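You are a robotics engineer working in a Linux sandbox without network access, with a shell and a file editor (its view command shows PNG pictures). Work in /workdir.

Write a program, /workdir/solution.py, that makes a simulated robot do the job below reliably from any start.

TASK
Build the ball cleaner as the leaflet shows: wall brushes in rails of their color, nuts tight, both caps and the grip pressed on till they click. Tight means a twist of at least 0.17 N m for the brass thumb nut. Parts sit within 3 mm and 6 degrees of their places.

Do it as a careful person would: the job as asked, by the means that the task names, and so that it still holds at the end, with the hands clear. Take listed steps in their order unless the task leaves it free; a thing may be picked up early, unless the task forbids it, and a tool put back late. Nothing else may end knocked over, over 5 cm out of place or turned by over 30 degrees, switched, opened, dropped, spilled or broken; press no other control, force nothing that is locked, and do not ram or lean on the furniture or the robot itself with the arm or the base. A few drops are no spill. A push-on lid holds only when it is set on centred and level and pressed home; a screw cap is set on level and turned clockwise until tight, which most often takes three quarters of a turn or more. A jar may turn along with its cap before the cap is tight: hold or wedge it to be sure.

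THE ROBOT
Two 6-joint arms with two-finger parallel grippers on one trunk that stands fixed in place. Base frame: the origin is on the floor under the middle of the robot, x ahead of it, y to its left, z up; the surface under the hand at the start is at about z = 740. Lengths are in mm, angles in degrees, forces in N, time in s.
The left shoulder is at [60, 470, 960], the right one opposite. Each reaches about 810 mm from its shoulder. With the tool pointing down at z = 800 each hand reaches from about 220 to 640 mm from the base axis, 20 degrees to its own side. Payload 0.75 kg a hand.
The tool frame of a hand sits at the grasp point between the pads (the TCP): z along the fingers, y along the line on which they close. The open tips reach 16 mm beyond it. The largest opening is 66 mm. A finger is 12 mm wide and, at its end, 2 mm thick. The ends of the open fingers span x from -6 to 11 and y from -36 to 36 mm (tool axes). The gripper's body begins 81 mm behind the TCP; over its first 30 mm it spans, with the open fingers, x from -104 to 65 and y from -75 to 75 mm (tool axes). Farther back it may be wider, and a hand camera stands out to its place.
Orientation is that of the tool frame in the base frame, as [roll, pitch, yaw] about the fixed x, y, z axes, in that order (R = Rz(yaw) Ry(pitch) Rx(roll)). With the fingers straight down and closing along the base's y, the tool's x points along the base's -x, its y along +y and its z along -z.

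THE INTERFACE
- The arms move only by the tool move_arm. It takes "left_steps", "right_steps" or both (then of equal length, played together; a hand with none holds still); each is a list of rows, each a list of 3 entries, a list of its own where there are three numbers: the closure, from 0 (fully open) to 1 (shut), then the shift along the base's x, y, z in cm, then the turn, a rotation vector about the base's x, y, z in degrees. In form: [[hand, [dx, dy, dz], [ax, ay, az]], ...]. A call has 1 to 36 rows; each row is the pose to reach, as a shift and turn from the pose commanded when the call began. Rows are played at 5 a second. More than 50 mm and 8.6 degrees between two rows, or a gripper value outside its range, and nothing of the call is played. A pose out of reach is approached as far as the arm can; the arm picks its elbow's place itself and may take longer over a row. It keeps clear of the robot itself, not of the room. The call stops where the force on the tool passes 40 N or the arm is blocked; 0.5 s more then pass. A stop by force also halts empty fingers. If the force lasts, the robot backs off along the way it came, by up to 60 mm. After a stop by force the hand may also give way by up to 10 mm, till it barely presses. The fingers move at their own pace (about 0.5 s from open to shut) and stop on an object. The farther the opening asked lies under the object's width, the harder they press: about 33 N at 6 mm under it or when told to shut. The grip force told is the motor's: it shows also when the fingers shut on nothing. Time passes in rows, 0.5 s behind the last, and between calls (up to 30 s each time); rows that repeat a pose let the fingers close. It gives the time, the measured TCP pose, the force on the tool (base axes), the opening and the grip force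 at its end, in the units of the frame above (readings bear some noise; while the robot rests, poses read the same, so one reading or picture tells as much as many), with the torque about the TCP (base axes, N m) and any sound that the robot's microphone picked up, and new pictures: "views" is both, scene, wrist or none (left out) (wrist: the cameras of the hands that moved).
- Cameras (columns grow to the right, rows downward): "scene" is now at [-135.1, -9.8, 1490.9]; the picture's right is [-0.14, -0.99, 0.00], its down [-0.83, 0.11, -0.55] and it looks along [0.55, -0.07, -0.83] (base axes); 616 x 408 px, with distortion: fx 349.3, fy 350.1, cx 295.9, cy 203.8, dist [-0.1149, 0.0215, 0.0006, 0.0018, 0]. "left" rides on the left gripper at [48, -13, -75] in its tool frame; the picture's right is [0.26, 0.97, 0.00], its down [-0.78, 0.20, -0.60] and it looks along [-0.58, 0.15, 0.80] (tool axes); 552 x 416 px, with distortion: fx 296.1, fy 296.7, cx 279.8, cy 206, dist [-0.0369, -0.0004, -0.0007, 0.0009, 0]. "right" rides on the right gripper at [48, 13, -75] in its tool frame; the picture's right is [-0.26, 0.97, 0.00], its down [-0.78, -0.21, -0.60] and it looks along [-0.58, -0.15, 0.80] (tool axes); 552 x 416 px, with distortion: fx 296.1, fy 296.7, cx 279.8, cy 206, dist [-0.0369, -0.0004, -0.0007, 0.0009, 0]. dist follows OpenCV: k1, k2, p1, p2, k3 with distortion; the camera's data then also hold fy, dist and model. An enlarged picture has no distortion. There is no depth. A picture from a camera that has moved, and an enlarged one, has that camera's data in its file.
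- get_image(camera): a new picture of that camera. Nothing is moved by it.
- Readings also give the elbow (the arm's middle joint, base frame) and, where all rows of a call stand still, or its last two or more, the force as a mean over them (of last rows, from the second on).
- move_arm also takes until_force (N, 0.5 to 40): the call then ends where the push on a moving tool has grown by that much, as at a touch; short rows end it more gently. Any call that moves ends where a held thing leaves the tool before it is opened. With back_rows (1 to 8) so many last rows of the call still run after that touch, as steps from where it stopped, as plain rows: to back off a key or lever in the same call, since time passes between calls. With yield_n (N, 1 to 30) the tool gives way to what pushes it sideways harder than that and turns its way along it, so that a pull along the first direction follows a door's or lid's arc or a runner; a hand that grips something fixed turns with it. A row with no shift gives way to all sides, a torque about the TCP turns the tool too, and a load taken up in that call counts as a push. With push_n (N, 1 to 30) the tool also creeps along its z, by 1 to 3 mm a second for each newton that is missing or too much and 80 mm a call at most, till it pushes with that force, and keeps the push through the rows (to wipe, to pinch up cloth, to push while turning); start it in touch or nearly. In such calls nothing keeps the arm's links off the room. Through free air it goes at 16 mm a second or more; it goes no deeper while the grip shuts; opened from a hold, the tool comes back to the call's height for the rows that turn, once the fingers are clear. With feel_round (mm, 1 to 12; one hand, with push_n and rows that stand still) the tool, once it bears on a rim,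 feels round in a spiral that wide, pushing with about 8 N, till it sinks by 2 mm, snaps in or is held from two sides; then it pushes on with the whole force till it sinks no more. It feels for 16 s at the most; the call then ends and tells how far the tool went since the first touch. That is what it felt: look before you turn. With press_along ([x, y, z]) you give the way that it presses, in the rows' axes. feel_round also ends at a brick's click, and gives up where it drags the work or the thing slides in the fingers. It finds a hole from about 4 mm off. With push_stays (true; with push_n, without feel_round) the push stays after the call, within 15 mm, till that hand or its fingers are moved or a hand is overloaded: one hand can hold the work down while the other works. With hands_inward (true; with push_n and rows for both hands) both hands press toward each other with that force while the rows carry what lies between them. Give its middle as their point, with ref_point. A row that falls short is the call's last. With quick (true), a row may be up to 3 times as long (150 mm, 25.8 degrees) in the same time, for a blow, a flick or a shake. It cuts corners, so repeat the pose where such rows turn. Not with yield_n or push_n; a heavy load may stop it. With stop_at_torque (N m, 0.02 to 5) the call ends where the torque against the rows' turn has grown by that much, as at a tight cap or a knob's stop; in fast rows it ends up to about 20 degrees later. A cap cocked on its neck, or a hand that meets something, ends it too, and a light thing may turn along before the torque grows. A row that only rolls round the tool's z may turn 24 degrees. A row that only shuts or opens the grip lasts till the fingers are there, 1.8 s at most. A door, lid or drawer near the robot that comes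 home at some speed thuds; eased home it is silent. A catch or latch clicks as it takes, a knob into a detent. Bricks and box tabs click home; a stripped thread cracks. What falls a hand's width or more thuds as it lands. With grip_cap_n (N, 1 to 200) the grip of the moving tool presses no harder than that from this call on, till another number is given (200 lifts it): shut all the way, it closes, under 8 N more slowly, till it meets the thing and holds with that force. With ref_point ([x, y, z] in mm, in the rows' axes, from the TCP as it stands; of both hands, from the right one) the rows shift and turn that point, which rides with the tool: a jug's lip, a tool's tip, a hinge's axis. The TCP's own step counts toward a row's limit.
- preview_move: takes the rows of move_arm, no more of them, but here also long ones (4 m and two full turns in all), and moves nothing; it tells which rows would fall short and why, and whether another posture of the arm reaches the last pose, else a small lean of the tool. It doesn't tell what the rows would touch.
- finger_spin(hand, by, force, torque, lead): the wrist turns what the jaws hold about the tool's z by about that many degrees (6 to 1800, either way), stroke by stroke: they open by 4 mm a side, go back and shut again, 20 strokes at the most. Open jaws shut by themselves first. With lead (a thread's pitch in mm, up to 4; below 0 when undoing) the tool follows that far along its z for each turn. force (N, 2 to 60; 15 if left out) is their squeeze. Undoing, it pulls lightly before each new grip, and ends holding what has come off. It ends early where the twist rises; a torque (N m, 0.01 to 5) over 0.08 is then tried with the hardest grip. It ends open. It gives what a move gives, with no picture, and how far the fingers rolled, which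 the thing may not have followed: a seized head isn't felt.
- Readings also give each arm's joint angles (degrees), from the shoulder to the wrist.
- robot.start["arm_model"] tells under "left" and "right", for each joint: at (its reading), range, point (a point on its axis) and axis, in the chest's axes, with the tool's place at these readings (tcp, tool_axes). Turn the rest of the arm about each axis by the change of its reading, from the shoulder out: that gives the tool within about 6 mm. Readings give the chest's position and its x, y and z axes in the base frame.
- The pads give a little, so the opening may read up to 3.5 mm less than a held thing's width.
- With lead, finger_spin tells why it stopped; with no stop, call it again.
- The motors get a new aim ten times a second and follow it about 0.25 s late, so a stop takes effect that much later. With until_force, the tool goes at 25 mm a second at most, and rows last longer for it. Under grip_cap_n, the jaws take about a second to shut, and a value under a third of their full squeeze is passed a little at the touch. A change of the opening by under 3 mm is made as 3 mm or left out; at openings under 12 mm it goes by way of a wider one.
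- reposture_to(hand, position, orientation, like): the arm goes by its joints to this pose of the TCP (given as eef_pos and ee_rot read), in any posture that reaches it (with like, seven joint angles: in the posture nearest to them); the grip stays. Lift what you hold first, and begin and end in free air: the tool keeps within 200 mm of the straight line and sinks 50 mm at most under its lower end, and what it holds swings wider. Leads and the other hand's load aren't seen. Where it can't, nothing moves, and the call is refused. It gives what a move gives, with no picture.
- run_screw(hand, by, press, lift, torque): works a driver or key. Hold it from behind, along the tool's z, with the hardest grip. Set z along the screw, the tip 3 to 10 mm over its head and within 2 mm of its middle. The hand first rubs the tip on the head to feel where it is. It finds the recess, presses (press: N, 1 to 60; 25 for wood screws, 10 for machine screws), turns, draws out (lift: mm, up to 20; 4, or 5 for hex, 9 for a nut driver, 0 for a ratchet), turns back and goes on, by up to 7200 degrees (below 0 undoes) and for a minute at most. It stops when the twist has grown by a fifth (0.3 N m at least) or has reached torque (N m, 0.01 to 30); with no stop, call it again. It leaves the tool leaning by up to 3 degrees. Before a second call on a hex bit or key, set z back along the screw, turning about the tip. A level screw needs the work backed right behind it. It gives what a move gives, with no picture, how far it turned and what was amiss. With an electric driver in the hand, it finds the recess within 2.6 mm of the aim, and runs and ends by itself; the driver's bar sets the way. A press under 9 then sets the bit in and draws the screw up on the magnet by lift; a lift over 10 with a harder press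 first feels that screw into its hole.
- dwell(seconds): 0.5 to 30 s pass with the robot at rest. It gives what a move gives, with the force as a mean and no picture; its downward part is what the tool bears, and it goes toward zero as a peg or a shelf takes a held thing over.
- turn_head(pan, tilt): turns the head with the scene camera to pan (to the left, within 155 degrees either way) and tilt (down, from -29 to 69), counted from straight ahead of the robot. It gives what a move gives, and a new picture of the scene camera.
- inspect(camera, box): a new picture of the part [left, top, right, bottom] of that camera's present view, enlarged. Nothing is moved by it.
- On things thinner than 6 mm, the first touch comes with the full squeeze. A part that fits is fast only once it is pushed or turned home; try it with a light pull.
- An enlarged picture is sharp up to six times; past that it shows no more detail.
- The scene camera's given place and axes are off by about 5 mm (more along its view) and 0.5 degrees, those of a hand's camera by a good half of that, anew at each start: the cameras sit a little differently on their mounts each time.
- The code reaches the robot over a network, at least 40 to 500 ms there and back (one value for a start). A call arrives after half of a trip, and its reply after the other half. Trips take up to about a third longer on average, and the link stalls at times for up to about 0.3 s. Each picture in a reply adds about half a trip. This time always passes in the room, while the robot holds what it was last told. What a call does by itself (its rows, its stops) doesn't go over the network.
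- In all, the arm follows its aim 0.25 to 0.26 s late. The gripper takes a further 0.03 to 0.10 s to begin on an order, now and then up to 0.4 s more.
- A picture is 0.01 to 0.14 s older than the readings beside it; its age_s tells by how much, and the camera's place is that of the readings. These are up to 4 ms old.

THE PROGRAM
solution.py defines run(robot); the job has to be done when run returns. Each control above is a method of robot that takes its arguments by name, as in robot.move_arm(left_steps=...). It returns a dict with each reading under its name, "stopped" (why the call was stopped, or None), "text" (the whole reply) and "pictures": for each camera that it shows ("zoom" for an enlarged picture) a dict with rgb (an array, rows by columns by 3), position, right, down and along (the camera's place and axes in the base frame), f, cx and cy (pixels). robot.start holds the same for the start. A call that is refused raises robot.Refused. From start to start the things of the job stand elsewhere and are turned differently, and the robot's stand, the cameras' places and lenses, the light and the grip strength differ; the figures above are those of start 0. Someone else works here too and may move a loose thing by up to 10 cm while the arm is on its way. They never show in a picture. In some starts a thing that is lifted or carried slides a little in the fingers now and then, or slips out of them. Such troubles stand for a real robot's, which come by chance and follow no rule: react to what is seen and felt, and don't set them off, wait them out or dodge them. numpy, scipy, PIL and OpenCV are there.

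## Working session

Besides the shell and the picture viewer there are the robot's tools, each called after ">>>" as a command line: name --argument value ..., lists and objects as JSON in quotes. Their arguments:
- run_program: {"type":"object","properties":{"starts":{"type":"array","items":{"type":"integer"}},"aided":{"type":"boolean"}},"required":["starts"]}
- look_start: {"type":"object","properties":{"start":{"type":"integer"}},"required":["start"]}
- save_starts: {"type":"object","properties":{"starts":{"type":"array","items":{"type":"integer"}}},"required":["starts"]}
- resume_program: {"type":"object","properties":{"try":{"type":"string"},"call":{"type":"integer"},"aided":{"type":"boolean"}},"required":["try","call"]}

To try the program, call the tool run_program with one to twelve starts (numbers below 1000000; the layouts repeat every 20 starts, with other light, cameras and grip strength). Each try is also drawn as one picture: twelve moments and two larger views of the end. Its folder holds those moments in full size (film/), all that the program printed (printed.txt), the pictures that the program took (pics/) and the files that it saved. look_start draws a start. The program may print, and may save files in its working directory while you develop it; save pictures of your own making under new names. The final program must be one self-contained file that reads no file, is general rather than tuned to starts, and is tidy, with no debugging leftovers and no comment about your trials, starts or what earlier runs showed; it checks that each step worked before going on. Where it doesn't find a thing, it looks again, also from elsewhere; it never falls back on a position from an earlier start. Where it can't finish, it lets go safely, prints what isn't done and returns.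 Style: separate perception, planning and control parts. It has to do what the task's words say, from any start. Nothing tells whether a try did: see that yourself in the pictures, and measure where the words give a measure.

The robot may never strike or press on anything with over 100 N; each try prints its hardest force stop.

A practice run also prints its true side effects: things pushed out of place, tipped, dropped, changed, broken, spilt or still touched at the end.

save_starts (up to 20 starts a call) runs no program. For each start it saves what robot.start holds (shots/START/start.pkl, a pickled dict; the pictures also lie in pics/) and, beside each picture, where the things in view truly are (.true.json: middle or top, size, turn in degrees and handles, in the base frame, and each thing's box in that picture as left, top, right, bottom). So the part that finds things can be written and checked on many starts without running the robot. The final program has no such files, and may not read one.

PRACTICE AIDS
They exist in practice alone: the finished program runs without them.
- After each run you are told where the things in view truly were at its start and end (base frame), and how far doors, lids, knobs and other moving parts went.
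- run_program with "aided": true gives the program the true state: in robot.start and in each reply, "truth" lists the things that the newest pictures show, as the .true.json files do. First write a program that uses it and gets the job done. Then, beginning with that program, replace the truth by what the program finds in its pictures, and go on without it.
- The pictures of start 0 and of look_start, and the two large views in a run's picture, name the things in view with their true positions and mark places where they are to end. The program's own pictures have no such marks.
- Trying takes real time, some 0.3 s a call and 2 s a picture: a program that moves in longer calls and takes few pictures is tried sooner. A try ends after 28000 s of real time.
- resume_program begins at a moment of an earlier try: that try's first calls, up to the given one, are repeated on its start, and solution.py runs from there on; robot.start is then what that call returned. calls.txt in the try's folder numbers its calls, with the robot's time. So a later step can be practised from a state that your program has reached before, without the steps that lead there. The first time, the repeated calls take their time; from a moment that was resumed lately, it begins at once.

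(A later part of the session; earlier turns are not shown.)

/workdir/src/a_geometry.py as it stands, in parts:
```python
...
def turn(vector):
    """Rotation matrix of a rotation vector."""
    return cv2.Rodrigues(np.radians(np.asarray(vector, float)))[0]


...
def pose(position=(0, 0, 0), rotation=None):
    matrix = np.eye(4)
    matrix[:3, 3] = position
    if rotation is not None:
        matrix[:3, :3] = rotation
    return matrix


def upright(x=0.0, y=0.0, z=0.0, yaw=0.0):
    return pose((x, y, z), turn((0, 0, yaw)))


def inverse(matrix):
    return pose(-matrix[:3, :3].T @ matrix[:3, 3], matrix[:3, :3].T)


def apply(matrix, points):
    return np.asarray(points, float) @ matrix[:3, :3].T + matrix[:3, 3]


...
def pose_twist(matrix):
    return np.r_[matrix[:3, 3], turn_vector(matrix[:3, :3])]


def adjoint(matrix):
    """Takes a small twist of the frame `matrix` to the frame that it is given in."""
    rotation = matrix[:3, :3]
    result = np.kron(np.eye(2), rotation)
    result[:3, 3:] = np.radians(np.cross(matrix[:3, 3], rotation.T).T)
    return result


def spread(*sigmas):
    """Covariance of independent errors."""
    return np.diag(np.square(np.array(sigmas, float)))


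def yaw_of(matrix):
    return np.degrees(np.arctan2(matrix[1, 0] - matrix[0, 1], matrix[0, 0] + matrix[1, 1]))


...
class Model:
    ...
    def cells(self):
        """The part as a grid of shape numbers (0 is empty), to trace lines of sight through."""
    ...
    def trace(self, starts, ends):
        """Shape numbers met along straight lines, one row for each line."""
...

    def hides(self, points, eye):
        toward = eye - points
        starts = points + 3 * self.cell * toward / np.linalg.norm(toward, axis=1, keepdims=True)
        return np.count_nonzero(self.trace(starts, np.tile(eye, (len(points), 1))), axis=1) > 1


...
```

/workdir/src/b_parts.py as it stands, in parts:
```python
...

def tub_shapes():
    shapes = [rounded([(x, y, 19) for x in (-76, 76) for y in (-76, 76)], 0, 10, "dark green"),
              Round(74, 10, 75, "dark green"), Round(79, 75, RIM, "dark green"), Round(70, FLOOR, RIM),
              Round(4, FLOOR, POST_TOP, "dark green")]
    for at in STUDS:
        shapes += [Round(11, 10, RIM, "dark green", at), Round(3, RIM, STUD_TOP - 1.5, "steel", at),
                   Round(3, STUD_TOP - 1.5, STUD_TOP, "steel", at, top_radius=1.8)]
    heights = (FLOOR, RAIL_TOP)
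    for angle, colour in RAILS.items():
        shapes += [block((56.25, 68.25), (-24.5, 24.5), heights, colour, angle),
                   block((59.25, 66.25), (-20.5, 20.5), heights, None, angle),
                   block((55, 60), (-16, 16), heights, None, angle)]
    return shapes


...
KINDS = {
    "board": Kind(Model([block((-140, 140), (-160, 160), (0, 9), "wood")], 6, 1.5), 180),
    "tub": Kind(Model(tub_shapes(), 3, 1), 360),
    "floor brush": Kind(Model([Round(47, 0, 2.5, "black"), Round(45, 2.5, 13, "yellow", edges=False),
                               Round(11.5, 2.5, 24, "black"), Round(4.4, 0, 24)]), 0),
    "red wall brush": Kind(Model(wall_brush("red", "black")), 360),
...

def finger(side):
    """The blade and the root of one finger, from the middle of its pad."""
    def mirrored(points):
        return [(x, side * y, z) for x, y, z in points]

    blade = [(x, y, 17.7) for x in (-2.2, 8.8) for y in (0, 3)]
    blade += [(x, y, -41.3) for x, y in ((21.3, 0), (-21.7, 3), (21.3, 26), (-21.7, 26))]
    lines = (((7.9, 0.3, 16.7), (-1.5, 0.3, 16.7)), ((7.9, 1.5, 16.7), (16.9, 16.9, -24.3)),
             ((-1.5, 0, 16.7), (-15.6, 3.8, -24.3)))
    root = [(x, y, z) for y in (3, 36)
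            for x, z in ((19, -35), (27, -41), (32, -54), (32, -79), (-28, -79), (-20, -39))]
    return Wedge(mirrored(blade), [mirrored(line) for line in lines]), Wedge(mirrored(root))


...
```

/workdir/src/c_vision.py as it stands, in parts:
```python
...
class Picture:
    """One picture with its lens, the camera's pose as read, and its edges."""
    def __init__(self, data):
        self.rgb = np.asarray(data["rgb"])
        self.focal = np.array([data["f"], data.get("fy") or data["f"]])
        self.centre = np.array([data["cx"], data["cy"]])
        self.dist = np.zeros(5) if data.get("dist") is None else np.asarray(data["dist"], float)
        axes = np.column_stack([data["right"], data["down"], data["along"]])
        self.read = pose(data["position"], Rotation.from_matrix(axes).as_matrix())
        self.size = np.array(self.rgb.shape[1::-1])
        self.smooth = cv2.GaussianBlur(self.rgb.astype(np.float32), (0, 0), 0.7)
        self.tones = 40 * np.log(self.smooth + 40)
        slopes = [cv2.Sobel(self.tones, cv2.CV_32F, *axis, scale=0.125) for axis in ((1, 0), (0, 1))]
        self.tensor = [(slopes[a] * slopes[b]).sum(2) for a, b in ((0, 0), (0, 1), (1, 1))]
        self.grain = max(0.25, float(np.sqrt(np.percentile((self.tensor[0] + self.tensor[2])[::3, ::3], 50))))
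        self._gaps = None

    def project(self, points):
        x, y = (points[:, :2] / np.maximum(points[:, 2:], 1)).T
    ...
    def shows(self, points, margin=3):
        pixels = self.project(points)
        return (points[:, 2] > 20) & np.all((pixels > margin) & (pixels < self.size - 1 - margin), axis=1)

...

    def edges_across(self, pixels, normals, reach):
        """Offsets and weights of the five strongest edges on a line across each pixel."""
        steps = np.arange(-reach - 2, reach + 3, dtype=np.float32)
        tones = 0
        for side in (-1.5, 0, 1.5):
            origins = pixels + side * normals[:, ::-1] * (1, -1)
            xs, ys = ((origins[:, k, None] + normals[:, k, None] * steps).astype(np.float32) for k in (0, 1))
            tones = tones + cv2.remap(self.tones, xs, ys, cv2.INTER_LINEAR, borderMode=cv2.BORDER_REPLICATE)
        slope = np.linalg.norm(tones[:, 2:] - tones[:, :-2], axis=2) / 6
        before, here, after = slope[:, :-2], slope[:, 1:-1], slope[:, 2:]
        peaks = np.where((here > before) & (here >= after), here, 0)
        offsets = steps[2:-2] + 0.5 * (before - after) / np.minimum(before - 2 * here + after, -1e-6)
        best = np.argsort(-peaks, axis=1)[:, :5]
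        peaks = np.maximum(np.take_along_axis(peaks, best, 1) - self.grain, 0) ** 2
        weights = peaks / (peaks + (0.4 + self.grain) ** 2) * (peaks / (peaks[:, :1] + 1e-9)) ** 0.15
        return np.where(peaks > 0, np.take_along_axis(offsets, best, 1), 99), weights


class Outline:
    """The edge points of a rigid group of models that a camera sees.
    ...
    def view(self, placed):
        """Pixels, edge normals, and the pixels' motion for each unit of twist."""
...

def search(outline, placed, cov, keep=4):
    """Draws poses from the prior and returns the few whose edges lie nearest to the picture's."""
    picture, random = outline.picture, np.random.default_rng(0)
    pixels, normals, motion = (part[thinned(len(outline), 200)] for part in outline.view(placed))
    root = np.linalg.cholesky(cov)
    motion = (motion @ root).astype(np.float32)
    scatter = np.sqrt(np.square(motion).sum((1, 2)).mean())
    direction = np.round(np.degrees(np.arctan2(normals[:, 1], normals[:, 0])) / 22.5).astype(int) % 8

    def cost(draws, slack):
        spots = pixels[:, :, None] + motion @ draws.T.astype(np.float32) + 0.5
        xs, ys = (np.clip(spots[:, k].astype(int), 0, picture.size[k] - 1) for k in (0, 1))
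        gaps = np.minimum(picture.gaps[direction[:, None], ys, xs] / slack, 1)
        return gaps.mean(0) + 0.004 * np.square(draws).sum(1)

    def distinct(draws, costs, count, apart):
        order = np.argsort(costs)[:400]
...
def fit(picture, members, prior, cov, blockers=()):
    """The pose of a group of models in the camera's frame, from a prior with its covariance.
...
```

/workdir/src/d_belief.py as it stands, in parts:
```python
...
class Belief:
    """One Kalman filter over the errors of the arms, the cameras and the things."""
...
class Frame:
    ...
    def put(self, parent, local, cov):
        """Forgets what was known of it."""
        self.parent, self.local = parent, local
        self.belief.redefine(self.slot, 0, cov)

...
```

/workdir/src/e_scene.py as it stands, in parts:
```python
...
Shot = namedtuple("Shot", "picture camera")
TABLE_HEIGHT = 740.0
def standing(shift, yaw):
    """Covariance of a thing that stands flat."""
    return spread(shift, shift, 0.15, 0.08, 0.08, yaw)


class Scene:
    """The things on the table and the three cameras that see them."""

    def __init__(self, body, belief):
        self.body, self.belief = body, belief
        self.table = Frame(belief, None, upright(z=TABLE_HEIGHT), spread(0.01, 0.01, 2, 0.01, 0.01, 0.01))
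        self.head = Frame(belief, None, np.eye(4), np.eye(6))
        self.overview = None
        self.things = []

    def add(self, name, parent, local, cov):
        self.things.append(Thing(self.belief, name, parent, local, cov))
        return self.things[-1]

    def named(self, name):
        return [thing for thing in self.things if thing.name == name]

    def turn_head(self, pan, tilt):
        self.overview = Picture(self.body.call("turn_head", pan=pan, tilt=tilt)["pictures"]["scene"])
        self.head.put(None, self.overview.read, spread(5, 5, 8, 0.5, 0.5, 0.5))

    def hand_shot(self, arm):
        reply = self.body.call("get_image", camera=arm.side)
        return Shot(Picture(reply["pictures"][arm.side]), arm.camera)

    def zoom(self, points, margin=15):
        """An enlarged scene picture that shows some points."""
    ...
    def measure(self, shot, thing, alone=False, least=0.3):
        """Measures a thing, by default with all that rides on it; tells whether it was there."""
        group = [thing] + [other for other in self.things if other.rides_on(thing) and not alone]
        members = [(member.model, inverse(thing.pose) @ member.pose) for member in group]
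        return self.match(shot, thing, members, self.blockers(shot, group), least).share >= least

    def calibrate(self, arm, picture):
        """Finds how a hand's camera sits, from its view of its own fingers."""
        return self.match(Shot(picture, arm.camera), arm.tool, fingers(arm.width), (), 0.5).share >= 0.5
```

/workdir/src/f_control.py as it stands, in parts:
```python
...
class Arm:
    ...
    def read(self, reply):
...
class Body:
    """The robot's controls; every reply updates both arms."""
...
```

View /tmp/a.png

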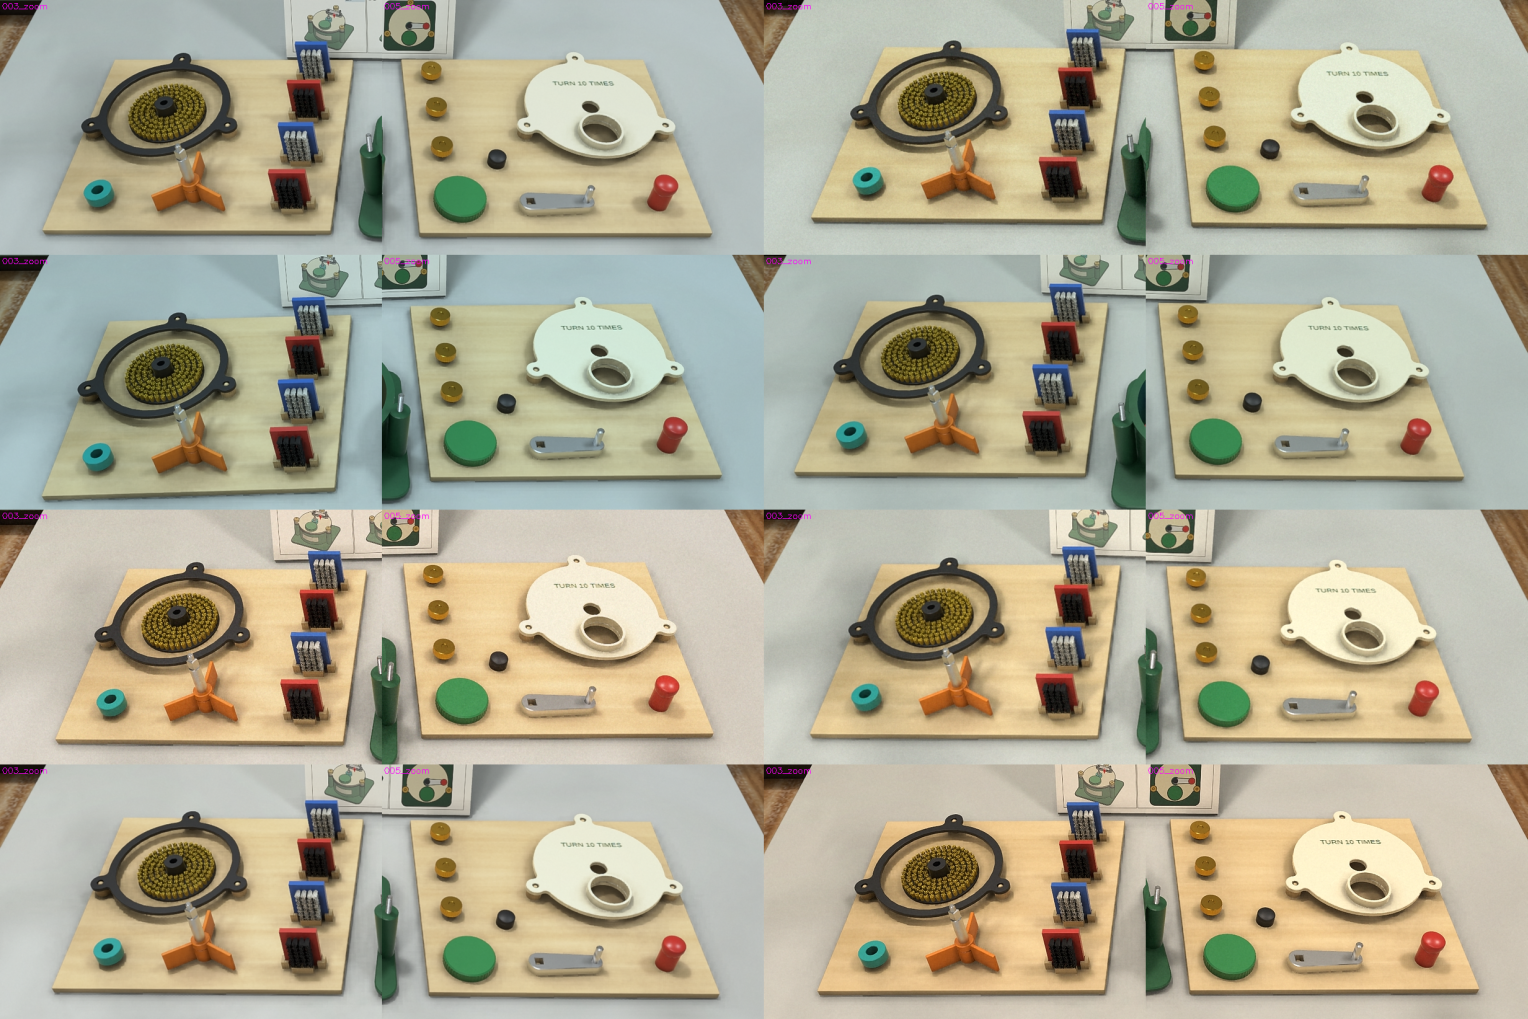

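```bash
cd /workdir; cat > dev/off.py <<'EOF'
import glob,json,pickle,time,sys,os
for f in sorted(glob.glob('/workdir/src/*.py')): exec(compile(open(f).read(),f,'exec'))
np.set_printoptions(precision=2,suppress=True,linewidth=170)
def load(f):
    j=json.load(open(f[:-4]+'.json')); j['rgb']=cv2.imread(f)[:,:,::-1].copy(); return Picture(j)
def camcov(Tcb,st,sr):
    A=adjoint(inverse(Tcb)); return A@spread(st,st,st,sr,sr,sr)@A.T
def draw(pic,items,scale=2,box=None,gamma=0.8):
    im=(255*(pic.rgb[:,:,::-1]/255.)**gamma).astype(np.uint8)
    x0,y0,x1,y1=box or (0,0,*pic.size)
    im=cv2.resize(im[y0:y1,x0:x1],None,fx=scale,fy=scale,interpolation=cv2.INTER_CUBIC)
    for members,T,bl,col in items:
        o=Outline(pic,members,T,bl,limit=3000)
        for u,v in pic.project(apply(T,o.points)):
            cv2.circle(im,(int(((u-x0+.5)*scale-.5)*4),int(((v-y0+.5)*scale-.5)*4)),4,col,-1,cv2.LINE_AA,2)
    return im
LAY=[('board',upright(570,300,740)),('floor brush',upright(605,362,749)),('seal ring',upright(605,362,761)),('rotor',upright(478,300,749,60)),('bushing',upright(472,405,749))]+[(('red','blue')[i%2]+' wall brush',upright(465+70*i,185,749)) for i in range(4)]
RAY=[('board',upright(570,-280,740)),('lid',upright(605,-342,761)),('crank',upright(465,-245.5,749)),('port cap',upright(472,-168,749)),('shaft cap',upright(530,-218,749)),('grip',upright(470,-390,749))]+[('nut',upright(545+65*i,-155,749)) for i in range(3)]
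EOF
python3 - <<'EOF'
import re
p='/workdir/src/a_geometry.py'; s=open(p).read()
s=s.replace('''    def hides(self, points, eye):
        toward = eye - points
        starts''','''    def surface(self, eye, count):
        """Some points on the faces that are seen from `eye`, with their colours."""
        filled = np.argwhere(self.cells[::2, ::2, ::2])
        inner = self.low + (2 * filled[np.random.default_rng(0).integers(len(filled), size=count)] + 0.5) * self.cell
        toward = (eye - inner) / np.linalg.norm(eye - inner, axis=1, keepdims=True)
        shares = np.arange(0, np.linalg.norm(self.high - self.low), 1.0)
        lines = inner[:, None] + toward[:, None] * shares[::-1, None]
        index = ((lines - self.low) / self.cell).astype(int)
        inside = np.all((lines >= self.low) & (index < self.cells.shape), axis=2)
        met = np.zeros(inside.shape, np.uint8)
        met[inside] = self.cells[tuple(index[inside].T)]
        first = np.arange(count), np.argmax(met > 0, axis=1)
        return lines[first], [self.shapes[number - 1].colour for number in met[first]]

    def hides(self, points, eye):
        toward = eye - points
        starts''',1)
open(p,'w').write(s)
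EOF
cat > dev/c1.py <<'EOF'
exec(open('dev/off.py').read())
from collections import defaultdict
C=defaultdict(list)
for s in (0,1,5,6,7,3):
    ov=load(f'runs/007_start{s}/pics/002_scene.png')
    g=np.array([(x,y,740) for x in range(280,720,15) for y in range(-500,500,15)],float)
    px=ov.project(apply(inverse(ov.read),g)).round().astype(int); col=ov.smooth[px[:,1],px[:,0]]
    g2=np.array([(x,y,740) for x in range(290,400,10) for y in range(-300,300,15)],float)
    px=ov.project(apply(inverse(ov.read),g2)).round().astype(int); white=np.median(ov.smooth[px[:,1],px[:,0]],axis=0)
    print(s,white,np.median(col,axis=0))
    tubs={0:(513,11,-4),1:(491,20,-6),5:(507,-1,-3),6:(517,9,0),7:(517,3,8),3:(476,12,-2)}
    for f,G in(('003',LAY),('005',RAY),('004',[('tub',upright(tubs[s][0],tubs[s][1],740,tubs[s][2]))])):
        pic=load(f'runs/007_start{s}/pics/{f}_zoom.png'); pr=inverse(pic.read)
        r=fit(pic,[(KINDS[n].model,p) for n,p in G],pr,camcov(pr,5,.5))
        for n,p in G:
            T=r.pose@p; pts,cs=KINDS[n].model.surface(inverse(T)[:3,3],300)
            px=pic.project(apply(T,pts)).round().astype(int).clip(0,pic.size-1)
            for c,v in zip(cs,pic.smooth[px[:,1],px[:,0]]/white): C[n,c].append((s,*v))
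for k,v in C.items():
    v=np.array(v); m=v[:,1:].mean(1); ch=v[:,1:]/m[:,None]
    per=np.array([np.median(ch[v[:,0]==s],axis=0) for s in set(v[:,0])])
    print(k,len(v),'chroma',np.median(ch,axis=0),'iqr',np.subtract(*np.percentile(ch,[80,20],axis=0)),'between',per.std(0),'bright',np.percentile(m,[10,50,90]))
EOF
python3 dev/c1.py
```

```text
0 [185.09 197.07 196.24] [179.27 183.71 162.46]
1 [201.65 210.58 201.04] [198.16 200.44 168.96]
5 [209.06 210.93 199.41] [200.07 193.92 164.34]
6 [196.82 201.04 196.8 ] [191.74 191.3  164.02]
7 [205.24 196.95 180.78] [200.3  187.88 152.5 ]
3 [185.89 199.73 194.15] [179.58 186.81 159.74]
('board', 'wood') 3600 chroma [1.17 1.03 0.81] iqr [0.06 0.01 0.06] between [0. 0. 0.] bright [0.33 0.89 1.04]
('floor brush', 'yellow') 1515 chroma [1.43 1.17 0.4 ] iqr [0.15 0.06 0.2 ] between [0.01 0.01 0.02] bright [0.2  0.35 0.5 ]
('floor brush', 'black') 285 chroma [1.13 1.03 0.84] iqr [0.28 0.09 0.37] between [0.02 0.   0.02] bright [0.09 0.19 0.3 ]
('seal ring', 'black') 1800 chroma [1.01 0.99 1.  ] iqr [0.09 0.02 0.11] between [0.01 0.   0.01] bright [0.2  0.28 0.32]
('rotor', 'orange') 1401 chroma [1.73 0.92 0.35] iqr [0.15 0.02 0.13] between [0.01 0.   0.01] bright [0.37 0.47 0.62]
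('rotor', 'steel') 399 chroma [1.15 1.01 0.83] iqr [0.14 0.02 0.15] between [0. 0. 0.] bright [0.6  0.7  0.76]
('bushing', 'teal') 1800 chroma [0.47 1.28 1.25] iqr [0.15 0.03 0.14] between [0.02 0.01 0.01] bright [0.34 0.59 0.66]
('red wall brush', 'red') 1228 chroma [1.85 0.65 0.5 ] iqr [0.25 0.14 0.15] between [0.02 0.01 0.01] bright [0.15 0.26 0.52]
('red wall brush', 'black') 2372 chroma [1.13 0.99 0.88] iqr [0.21 0.07 0.2 ] between [0.03 0.01 0.02] bright [0.03 0.09 0.19]
('blue wall brush', 'blue') 1219 chroma [0.7  0.89 1.42] iqr [0.31 0.07 0.39] between [0.03 0.01 0.03] bright [0.21 0.35 0.61]
('blue wall brush', 'grey') 2381 chroma [1.07 1.   0.93] iqr [0.06 0.01 0.07] between [0.01 0.   0.01] bright [0.25 0.45 0.69]
('lid', 'cream') 1800 chroma [1.05 1.02 0.94] iqr [0.03 0.01 0.02] between [0.01 0.01 0.01] bright [0.78 1.14 1.19]
('crank', 'steel') 1800 chroma [1.01 1.   1.  ] iqr [0.13 0.02 0.15] between [0. 0. 0.] bright [0.66 0.74 0.79]
('port cap', 'green') 1800 chroma [0.66 1.45 0.89] iqr [0.03 0.03 0.02] between [0.01 0.01 0.  ] bright [0.39 0.47 0.5 ]
('shaft cap', 'black') 1800 chroma [1.01 0.99 1.  ] iqr [0.17 0.03 0.2 ] between [0.01 0.   0.01] bright [0.18 0.29 0.41]
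('grip', 'red') 1800 chroma [1.83 0.66 0.51] iqr [0.15 0.08 0.1 ] between [0.01 0.01 0.  ] bright [0.35 0.41 0.59]
('nut', 'brass') 5400 chroma [1.5  1.12 0.37] iqr [0.1  0.03 0.08] between [0.01 0.   0.01] bright [0.39 0.45 0.52]
('tub', 'dark green') 1572 chroma [0.77 1.28 0.94] iqr [0.18 0.18 0.05] between [0.01 0.01 0.01] bright [0.11 0.28 0.44]
('tub', 'blue') 109 chroma [0.33 0.9  1.76] iqr [0.14 0.07 0.17] between [0.03 0.01 0.02] bright [0.09 0.18 0.31]
('tub', 'red') 113 chroma [2.04 0.57 0.4 ] iqr [0.26 0.14 0.14] between [0.04 0.04 0.01] bright [0.07 0.19 0.26]
('tub', 'steel') 6 chroma [0.99 1.   1.  ] iqr [0.02 0.03 0.02] between [0. 0. 0.] bright [0.51 0.61 0.85]
```

```bash
cd /workdir; python3 - <<'EOF'
p='/workdir/src/b_parts.py'; s=open(p).read()
s=s.replace('''def tub_shapes():''','''# Each colour beside the table's: its tint, how far that may be off, and its least and most brightness.
Colour = namedtuple("Colour", "tint slack dark bright")
COLOURS = {
    "wood": Colour((1.17, 1.03, 0.81), 0.13, 0.55, 1.2), "cream": Colour((1.05, 1.02, 0.94), 0.09, 1.0, 1.5),
    "black": Colour((1.03, 1.0, 0.97), 0.35, 0.0, 0.4), "grey": Colour((1.05, 1.0, 0.95), 0.18, 0.15, 0.9),
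    "steel": Colour((1.04, 1.0, 0.96), 0.17, 0.45, 0.85), "brass": Colour((1.5, 1.12, 0.37), 0.22, 0.3, 0.8),
    "yellow": Colour((1.43, 1.17, 0.4), 0.3, 0.1, 0.6), "orange": Colour((1.73, 0.92, 0.35), 0.25, 0.25, 0.8),
    "red": Colour((1.9, 0.62, 0.48), 0.33, 0.08, 0.7), "blue": Colour((0.52, 0.88, 1.6), 0.42, 0.08, 0.75),
    "teal": Colour((0.47, 1.28, 1.25), 0.27, 0.2, 0.85), "green": Colour((0.66, 1.45, 0.89), 0.18, 0.3, 0.65),
    "dark green": Colour((0.74, 1.31, 0.95), 0.3, 0.05, 0.5),
}


def tub_shapes():''',1)
open(p,'w').write(s)

p='/workdir/src/c_vision.py'; s=open(p).read()
s=s.replace('''        self._gaps = None

    def project''','''        self._gaps, self._likeness = None, {}

    def project''',1)
s=s.replace('''    def edges_across(self''','''    def indices(self, points):
        """Rows and columns of the pixels in which points of any array shape lie."""
        pixels = np.clip(self.project(points.reshape(-1, 3)) + 0.5, 0, self.size - 1).astype(int)
        return pixels[:, 1].reshape(points.shape[:-1]), pixels[:, 0].reshape(points.shape[:-1])

    def likeness(self, name, white):
        """How much each pixel looks like a colour, from 0 to 1."""
        if name not in self._likeness:
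            colour, balanced = COLOURS[name], (self.smooth + 1) / white.astype(np.float32)
            brightness = balanced.mean(2)
            off = np.square(balanced / brightness[..., None] - np.float32(colour.tint)).sum(2) / colour.slack ** 2
            beyond = (brightness - np.clip(brightness, colour.dark, colour.bright)) / 0.07
            self._likeness[name] = np.exp(-off ** 2 - beyond ** 2)
        return self._likeness[name]

    def colour_share(self, points, colours, white):
        """How well points, along the last axis of an array, show their colours."""
        rows, columns = self.indices(points)
        return np.mean([self.likeness(name, white)[rows[..., i], columns[..., i]]
                        for i, name in enumerate(colours)], axis=0)

    def edges_across(self''',1)
s=s.replace('''    direction = np.round(np.degrees(np.arctan2(normals[:, 1], normals[:, 0])) / 22.5).astype(int) % 8
''','''    direction = sector(normals)
''',1)
s=s.replace('''def search(outline''','''def sector(normals):
    return np.round(np.degrees(np.arctan2(normals[:, 1], normals[:, 0])) / 22.5).astype(int) % 8


def sweep(picture, white, model, turns, spots, step):
    """Tries a model at many spots and turns, all in the camera's frame; returns poses, best first."""
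    middle, tried = spots.mean(0), []
    slack = 1.5 + step * picture.focal[0] / middle[2]
    for rotation in turns:
        placed = pose(middle, rotation)
        points, colours = model.surface(inverse(placed)[:3, 3], 40)
        points = points @ rotation.T
        rough = picture.colour_share(spots[:, None] + points[:8], colours[:8], white)
        likely = spots[np.argsort(-rough)[:max(60, len(spots) // 12)]]
        outline = Outline(picture, [(model, np.eye(4))], placed, limit=90)
        if len(outline):
            pixels = picture.indices(likely[:, None] + outline.points @ rotation.T)
            gaps = picture.gaps[(sector(outline.view(placed)[1]), *pixels)]
            scores = picture.colour_share(likely[:, None] + points, colours, white) \\
                + np.maximum(1 - gaps / slack, 0).mean(1)
            tried += [(scores[i], pose(likely[i], rotation)) for i in np.argsort(-scores)[:30]]
    return [placed for score, placed in sorted(tried, key=lambda entry: -entry[0]) if score > 0.6]


def search(outline''',1)
open(p,'w').write(s)

p='/workdir/src/e_scene.py'; s=open(p).read()
s=s.replace('''        self.overview = None
''','''        self.overview, self.white = None, None
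''',1)
s=s.replace('''        self.head.put(None, self.overview.read, spread(5, 5, 8, 0.5, 0.5, 0.5))
''','''        self.head.put(None, self.overview.read, spread(5, 5, 8, 0.5, 0.5, 0.5))
        table = np.c_[grid((520, 0), (230, 560), 12), np.full(len(grid((520, 0), (230, 560), 12)), TABLE_HEIGHT)]
        samples = self.overview.smooth[self.overview.indices(apply(inverse(self.head.pose), table))]
        blueness = samples[:, 2] / samples.sum(1)
        pale = samples.sum(1) > 0.8 * np.median(samples.sum(1))
        self.white = np.median(samples[pale & (blueness > np.percentile(blueness[pale], 65))], axis=0)
''',1)
s=s.replace('''class Scene:''','''def grid(middle, half, step):
    """Spots that cover a rectangle."""
    axes = [np.arange(centre - reach, centre + reach + step / 2, step) for centre, reach in zip(middle, half)]
    return np.array(np.meshgrid(*axes)).reshape(2, -1).T


class Scene:''',1)
s=s.replace('''    def calibrate(self''','''    def support(self, spots):
        """What lies under each spot, as an index into the table and the boards, and its height."""
        index, heights = np.zeros(len(spots), int), np.full(len(spots), self.table.pose[2, 3])
        for i, board in enumerate(self.named("board")):
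            local = apply(inverse(board.pose), np.c_[spots, heights])[:, :2]
            over = np.all(np.abs(local) < board.model.high[:2], axis=1)
            index[over], heights[over] = i + 1, board.pose[2, 3] + board.model.high[2]
        return index, heights

    def explained(self, shot, points, but):
        """Tells for points in the camera's frame whether a known thing lies on their line of sight."""
        met = np.zeros(len(points), bool)
        for thing in self.things:
            if thing is not but and thing.name != "board":
                local = inverse(thing.pose) @ shot.camera.pose
                met |= thing.model.trace(np.tile(local[:3, 3], (len(points), 1)), apply(local, 2 * points)).any(1)
        return met

    def candidates(self, shot, name, middle, half, but=None):
        """Poses in a rectangle of the table at which the picture shows such a thing, best first."""
        picture, to_camera, (model, period) = shot.picture, inverse(shot.camera.pose), KINDS[name]
        size = np.linalg.norm(model.high - model.low)
        step = max(3.0, size / 45)
        spots = grid(middle, half, step)
        heights = self.table.pose[2, 3] if name in ("board", "tub") else self.support(spots)[1]
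        spots = apply(to_camera, np.c_[spots, np.zeros(len(spots)) + heights + ON_PEGS.get(name, 0)])
        spots = spots[picture.shows(spots)]
        if not len(spots):
            return []
        yaw_step = max(6.0, np.degrees(3 * step / size))
        turns = [to_camera[:3, :3] @ turn((0, 0, yaw)) for yaw in np.arange(0, period or 1, yaw_step)]
        cov = spread(step, step, 4 if name in ON_PEGS else 0.3, 0.3, 0.3, 0.6 * yaw_step if period else 0.01)
        blockers = [lump for lump in self.blockers(shot, self.things)]
        seeds, found = [], []
        for placed in sweep(picture, self.white, model, turns, spots, step):
            if len(seeds) == 8:
                break
            twists = [pose_twist(inverse(seed) @ placed) for seed in seeds]
            if any(np.linalg.norm(twist[:3]) < size / 4 and abs(twist[5]) < 25 for twist in twists):
                continue
            points, colours = model.surface(inverse(placed)[:3, 3], 80)
            if name != "board" and self.explained(shot, apply(placed, points), but).mean() > 0.6:
                continue
            seeds.append(placed)
            result = fit(picture, [(model, np.eye(4))], placed, cov, blockers)
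            colour = picture.colour_share(apply(result.pose, points), colours, self.white)
            found.append((colour + result.share, colour, result.share, shot.camera.pose @ result.pose))
        return sorted(found, key=lambda entry: -entry[0])

    def calibrate(self''',1)
open(p,'w').write(s)
p='/workdir/src/b_parts.py'; s=open(p).read()
s=s.replace('''def finger(side):''','''ON_PEGS = {"seal ring": 12, "lid": 12}


def finger(side):''',1).replace('}\n\n\nON_PEGS','}\nON_PEGS')
open(p,'w').write(s)
EOF
cat > dev/c2.py <<'EOF'
exec(open('dev/off.py').read())
class Fake:
    def __init__(s,st):
        s.start=pickle.load(open(f'shots/{st}/start.pkl','rb')); s.st=st; s.log=pickle.load(open(f'runs/007_start{st}/log.pkl','rb'))['log']
    def turn_head(s,**k):
        r=dict(s.log[1]['reply']); r['pictures']={'scene':{**r['pictures']['scene'],'rgb':cv2.imread(f'runs/007_start{s.st}/pics/002_scene.png')[:,:,::-1].copy()}}; return r
for st in map(int,sys.argv[1:]):
    b=Belief(); body=Body(Fake(st),b); sc=Scene(body,b); sc.turn_head(0,46); print('white',sc.white)
    def show(name,shot,mid,half,n=1):
        t=time.time(); c=sc.candidates(shot,name,mid,half)
        print(f'{name:16s} {time.time()-t:.1f}s',' | '.join(f'{col:.2f} {sh:.2f} ({T[0,3]:.0f},{T[1,3]:.0f},{T[2,3]:.0f},{yaw_of(T):.0f})' for _,col,sh,T in c[:4]))
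        for _,_,_,T in c:
            if n and all(np.linalg.norm((T-o.pose)[:2,3])>20 for o in sc.named(name)): sc.add(name,None,T,standing(3,3)); n-=1
    ov=Shot(sc.overview,sc.head)
    show('board',ov,(520,0),(200,480),2); show('tub',ov,(480,0),(200,400))
    for f,names in(('003',['seal ring','floor brush','rotor','red wall brush','blue wall brush','bushing']),('005',['lid','crank','port cap','grip','nut','shaft cap'])):
        shot=Shot(load(f'runs/007_start{st}/pics/{f}_zoom.png'),sc.head)
        for n in names: show(n,shot,(570,300 if f=='003' else -280),(160,180),{'nut':3}.get(n,2 if 'wall' in n else 1))
EOF
python3 dev/c2.py 0 7
```

```text
white [180.16 191.95 191.59]
board            0.5s 0.69 0.69 (559,-273,740,-180) | 0.63 0.72 (561,306,740,-0) | 0.62 0.72 (561,306,740,180) | 0.63 0.69 (559,-273,740,0)
tub              1.3s 0.77 0.61 (503,17,740,-4) | 0.75 0.53 (503,17,740,176) | 0.73 0.52 (502,17,740,-94) | 0.60 0.54 (503,17,740,87)
seal ring        0.8s 0.97 0.73 (600,368,754,0) | 0.95 0.69 (600,369,753,-110) | 0.85 0.65 (601,369,753,116) | 0.86 0.59 (600,369,753,63)
floor brush      0.1s 0.87 0.67 (594,366,749,0)
rotor            1.4s 0.83 0.76 (467,303,749,60) | 0.79 0.73 (467,303,749,-180) | 0.77 0.72 (467,303,749,-60) | 0.58 0.38 (467,303,749,-26)
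red wall brush   1.0s 0.83 0.71 (454,189,749,0) | 0.80 0.65 (594,189,749,1) | 0.69 0.61 (600,185,749,-44) | 0.65 0.57 (466,185,749,-48)
blue wall brush  0.9s 0.83 0.72 (663,190,749,1) | 0.82 0.68 (524,189,749,1) | 0.77 0.55 (667,184,749,-47) | 0.68 0.54 (535,185,749,-46)
bushing          0.1s 0.89 0.82 (461,408,749,0) | 0.89 0.82 (461,408,749,0) | 0.89 0.82 (461,408,749,-0)
lid              1.0s 0.89 0.56 (598,-336,756,110) | 0.82 0.61 (598,-336,756,-5) | 0.89 0.46 (597,-336,757,-169) | 0.81 0.53 (597,-336,756,-110)
crank            1.2s 0.77 0.66 (453,-238,749,0) | 0.97 0.29 (730,-198,740,84) | 0.76 0.38 (456,-296,749,-174) | 0.87 0.23 (529,-102,740,-114)
port cap         0.0s 0.92 0.84 (462,-162,749,0)
grip             0.1s 0.80 0.78 (459,-382,749,0) | 0.79 0.78 (459,-382,749,0) | 0.79 0.77 (459,-382,749,0)
nut              0.1s 0.93 0.74 (533,-148,749,-0) | 0.88 0.72 (598,-148,749,0) | 0.86 0.71 (662,-148,749,0)
shaft cap        0.1s 0.85 0.67 (518,-211,749,-0) | 0.85 0.66 (518,-211,749,0) | 0.85 0.66 (518,-211,749,0) | 0.33 0.72 (597,-336,749,-0)
white [202.72 194.39 179.37]
board            0.6s 0.72 0.72 (569,-280,740,-180) | 0.63 0.72 (569,-280,740,0) | 0.62 0.72 (568,298,740,0) | 0.58 0.71 (568,298,740,-180)
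tub              1.4s 0.80 0.64 (514,2,740,8) | 0.77 0.54 (515,2,740,-172) | 0.72 0.53 (514,2,740,-83) | 0.61 0.52 (514,2,740,98)
seal ring        0.7s 0.92 0.75 (608,361,753,0) | 0.93 0.72 (608,361,753,-110) | 0.86 0.67 (608,361,752,-140) | 0.82 0.66 (609,362,751,125)
floor brush      0.0s 0.81 0.65 (601,358,749,0)
rotor            1.4s 0.82 0.76 (474,295,749,60) | 0.79 0.74 (474,295,749,-180) | 0.75 0.73 (474,295,749,-60) | 0.64 0.46 (474,295,749,-173)
red wall brush   1.0s 0.84 0.72 (463,181,749,0) | 0.73 0.68 (601,183,749,2) | 0.75 0.53 (465,180,749,-31) | 0.65 0.63 (608,178,749,-44)
blue wall brush  1.0s 0.74 0.75 (670,182,749,1) | 0.75 0.71 (532,182,749,1) | 0.70 0.55 (677,181,749,-29) | 0.46 0.64 (523,183,749,-27)
bushing          0.1s 0.88 0.85 (468,400,749,0) | 0.88 0.85 (468,399,749,0)
lid              0.8s 0.82 0.70 (607,-343,757,0) | 0.86 0.56 (608,-343,756,110) | 0.90 0.49 (607,-343,757,-173) | 0.87 0.44 (607,-343,757,52)
crank            1.0s 0.76 0.71 (463,-245,749,-0) | 0.92 0.39 (508,-109,740,-88) | 0.85 0.35 (456,-110,740,88) | 0.79 0.40 (494,-108,740,85)
port cap         0.0s 0.90 0.84 (471,-169,749,-0)
grip             0.1s 0.81 0.79 (469,-389,749,0) | 0.81 0.79 (469,-389,749,0)
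nut              0.1s 0.92 0.77 (542,-156,749,-0) | 0.86 0.75 (607,-156,749,0) | 0.82 0.72 (671,-155,749,0)
shaft cap        0.1s 0.82 0.72 (528,-218,749,0) | 0.82 0.71 (528,-218,749,-0) | 0.81 0.71 (528,-218,749,-0) | 0.36 0.44 (570,-355,749,0)
```

```bash
cd /workdir; python3 - <<'EOF'
p='/workdir/src/c_vision.py'; s=open(p).read()
s=s.replace('''        self.tones = 40 * np.log(self.smooth + 40)
        slopes = [cv2.Sobel(self.tones, cv2.CV_32F''','''        tones = 40 * np.log(self.smooth + 40)
        slopes = [cv2.Sobel(tones, cv2.CV_32F''',1)
s=s.replace('''cv2.remap(self.tones, xs, ys, cv2.INTER_LINEAR, borderMode=cv2.BORDER_REPLICATE)
        slope = np.linalg.norm(tones[:, 2:] - tones[:, :-2], axis=2) / 6
''','''cv2.remap(self.smooth, xs, ys, cv2.INTER_LINEAR, borderMode=cv2.BORDER_REPLICATE)
        tones = tones * 40 / (tones.mean(1, keepdims=True) + 120)
        slope = np.linalg.norm(tones[:, 2:] - tones[:, :-2], axis=2) / 2
''',1)
open(p,'w').write(s)
p='/workdir/src/e_scene.py'; s=open(p).read()
s=s.replace('''            result = fit(picture, [(model, np.eye(4))], placed, cov, blockers)
            colour''','''            result = fit(picture, [(model, np.eye(4))], placed, cov, blockers)
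            result = fit(picture, [(model, np.eye(4))], result.pose, cov, blockers)
            colour''',1).replace('colour + result.share, colour','colour / 3 + result.share, colour')
open(p,'w').write(s)
p='/workdir/dev/c2.py'; s=open(p).read()
s=s.replace("sc.add(name,None,T,standing(3,3)); n-=1","o=sc.add(name,sc.table,upright(T[0,3],T[1,3],T[2,3]-sc.table.pose[2,3] if name not in('board','tub') else 0,yaw_of(T)),standing(10,3)+spread(0,0,4*(name in ON_PEGS),0,0,0)); n-=1; sc.measure(shot,o); print('     ',o.local[:3,3].round(1),round(yaw_of(o.pose),1)) if name in ON_PEGS else 0")
s=s.replace("        for n in names:","        sc.measure(shot,[o for o in sc.named('board') if (o.pose[1,3]>0)==(f=='003')][0])\n        for n in names:").replace("c[:4]","c[:3]")
open(p,'w').write(s)
EOF
python3 dev/c2.py 0 2
```

```text
white [180.16 191.95 191.59]
board            0.8s 0.69 0.70 (559,-273,740,-180) | 0.63 0.72 (560,306,740,-0) | 0.62 0.72 (560,306,740,180)
tub              1.7s 0.78 0.65 (507,15,740,-4) | 0.80 0.54 (508,15,740,176) | 0.72 0.54 (507,16,740,-94)
seal ring        1.2s 0.97 0.73 (595,369,762,0) | 0.95 0.69 (596,370,761,-110) | 0.89 0.65 (596,370,761,120)
      [595.2 369.4  22. ] 0.4
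floor brush      0.1s 0.85 0.71 (596,370,749,0)
rotor            1.7s 0.83 0.81 (468,307,748,60) | 0.80 0.78 (468,307,748,-180) | 0.79 0.77 (468,307,748,-60)
red wall brush   1.1s 0.86 0.74 (457,192,749,3) | 0.81 0.73 (597,192,748,3) | 0.68 0.66 (608,195,748,15)
blue wall brush  1.1s 0.84 0.81 (668,193,748,3) | 0.83 0.78 (527,192,748,3) | 0.81 0.78 (528,192,748,3)
bushing          0.1s 0.90 0.92 (461,412,748,-0) | 0.89 0.92 (461,412,748,0)
lid              1.3s 0.82 0.70 (597,-336,765,0) | 0.80 0.70 (596,-336,766,0) | 0.89 0.57 (597,-336,765,110)
      [ 596.  -335.8   26.5] 0.4
crank            1.4s 0.79 0.64 (459,-241,749,0) | 0.77 0.38 (461,-300,749,-174) | 0.54 0.33 (725,-189,739,84)
port cap         0.1s 0.92 0.83 (466,-164,749,-0)
grip             0.1s 0.82 0.80 (465,-387,749,0) | 0.81 0.80 (465,-387,749,0)
nut              0.1s 0.94 0.88 (539,-150,748,0) | 0.91 0.82 (604,-150,748,-0) | 0.86 0.78 (670,-149,749,-0)
shaft cap        0.2s 0.85 0.80 (524,-214,748,-0) | 0.85 0.80 (524,-213,749,-0) | 0.85 0.80 (524,-214,748,0)
white [165.8  189.53 193.88]
board            0.8s 0.70 0.76 (574,-286,740,-180) | 0.64 0.77 (554,307,740,2) | 0.64 0.76 (574,-286,740,0)
tub              1.9s 0.77 0.66 (499,-4,740,-0) | 0.80 0.55 (499,-4,740,180) | 0.71 0.56 (499,-4,740,-91)
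seal ring        1.2s 0.97 0.74 (589,374,761,2) | 0.97 0.71 (589,375,761,-108) | 0.89 0.70 (589,374,761,112)
      [589.1 374.4  21.3] 1.7
floor brush      0.1s 0.86 0.71 (589,374,749,0)
rotor            1.6s 0.83 0.82 (463,309,749,62) | 0.78 0.79 (463,309,749,-178) | 0.77 0.78 (463,309,749,-58)
red wall brush   1.0s 0.88 0.80 (454,193,749,4) | 0.83 0.75 (595,197,749,4) | 0.80 0.74 (595,197,749,4)
blue wall brush  1.1s 0.82 0.80 (665,199,749,4) | 0.82 0.80 (665,199,748,4) | 0.82 0.76 (525,195,749,4)
bushing          0.1s 0.90 0.93 (454,413,749,-0) | 0.90 0.93 (454,414,749,0)
lid              1.2s 0.82 0.69 (604,-342,765,0) | 0.86 0.56 (604,-342,765,110) | 0.77 0.51 (604,-342,766,-140)
      [ 603.8 -342.1   25.9] 0.2
crank            1.3s 0.77 0.67 (466,-247,749,-0) | 0.95 0.40 (452,-109,740,87) | 0.89 0.39 (469,-109,740,83)
port cap         0.1s 0.92 0.83 (474,-169,749,-0)
grip             0.1s 0.82 0.80 (472,-392,749,0) | 0.82 0.80 (472,-392,749,-0)
nut              0.1s 0.93 0.86 (547,-156,749,-0) | 0.89 0.87 (612,-156,749,-0) | 0.84 0.83 (677,-155,749,0)
shaft cap        0.1s 0.90 0.80 (532,-219,749,-0) | 0.90 0.80 (532,-219,749,-0) | 0.90 0.80 (532,-219,748,-0)
```

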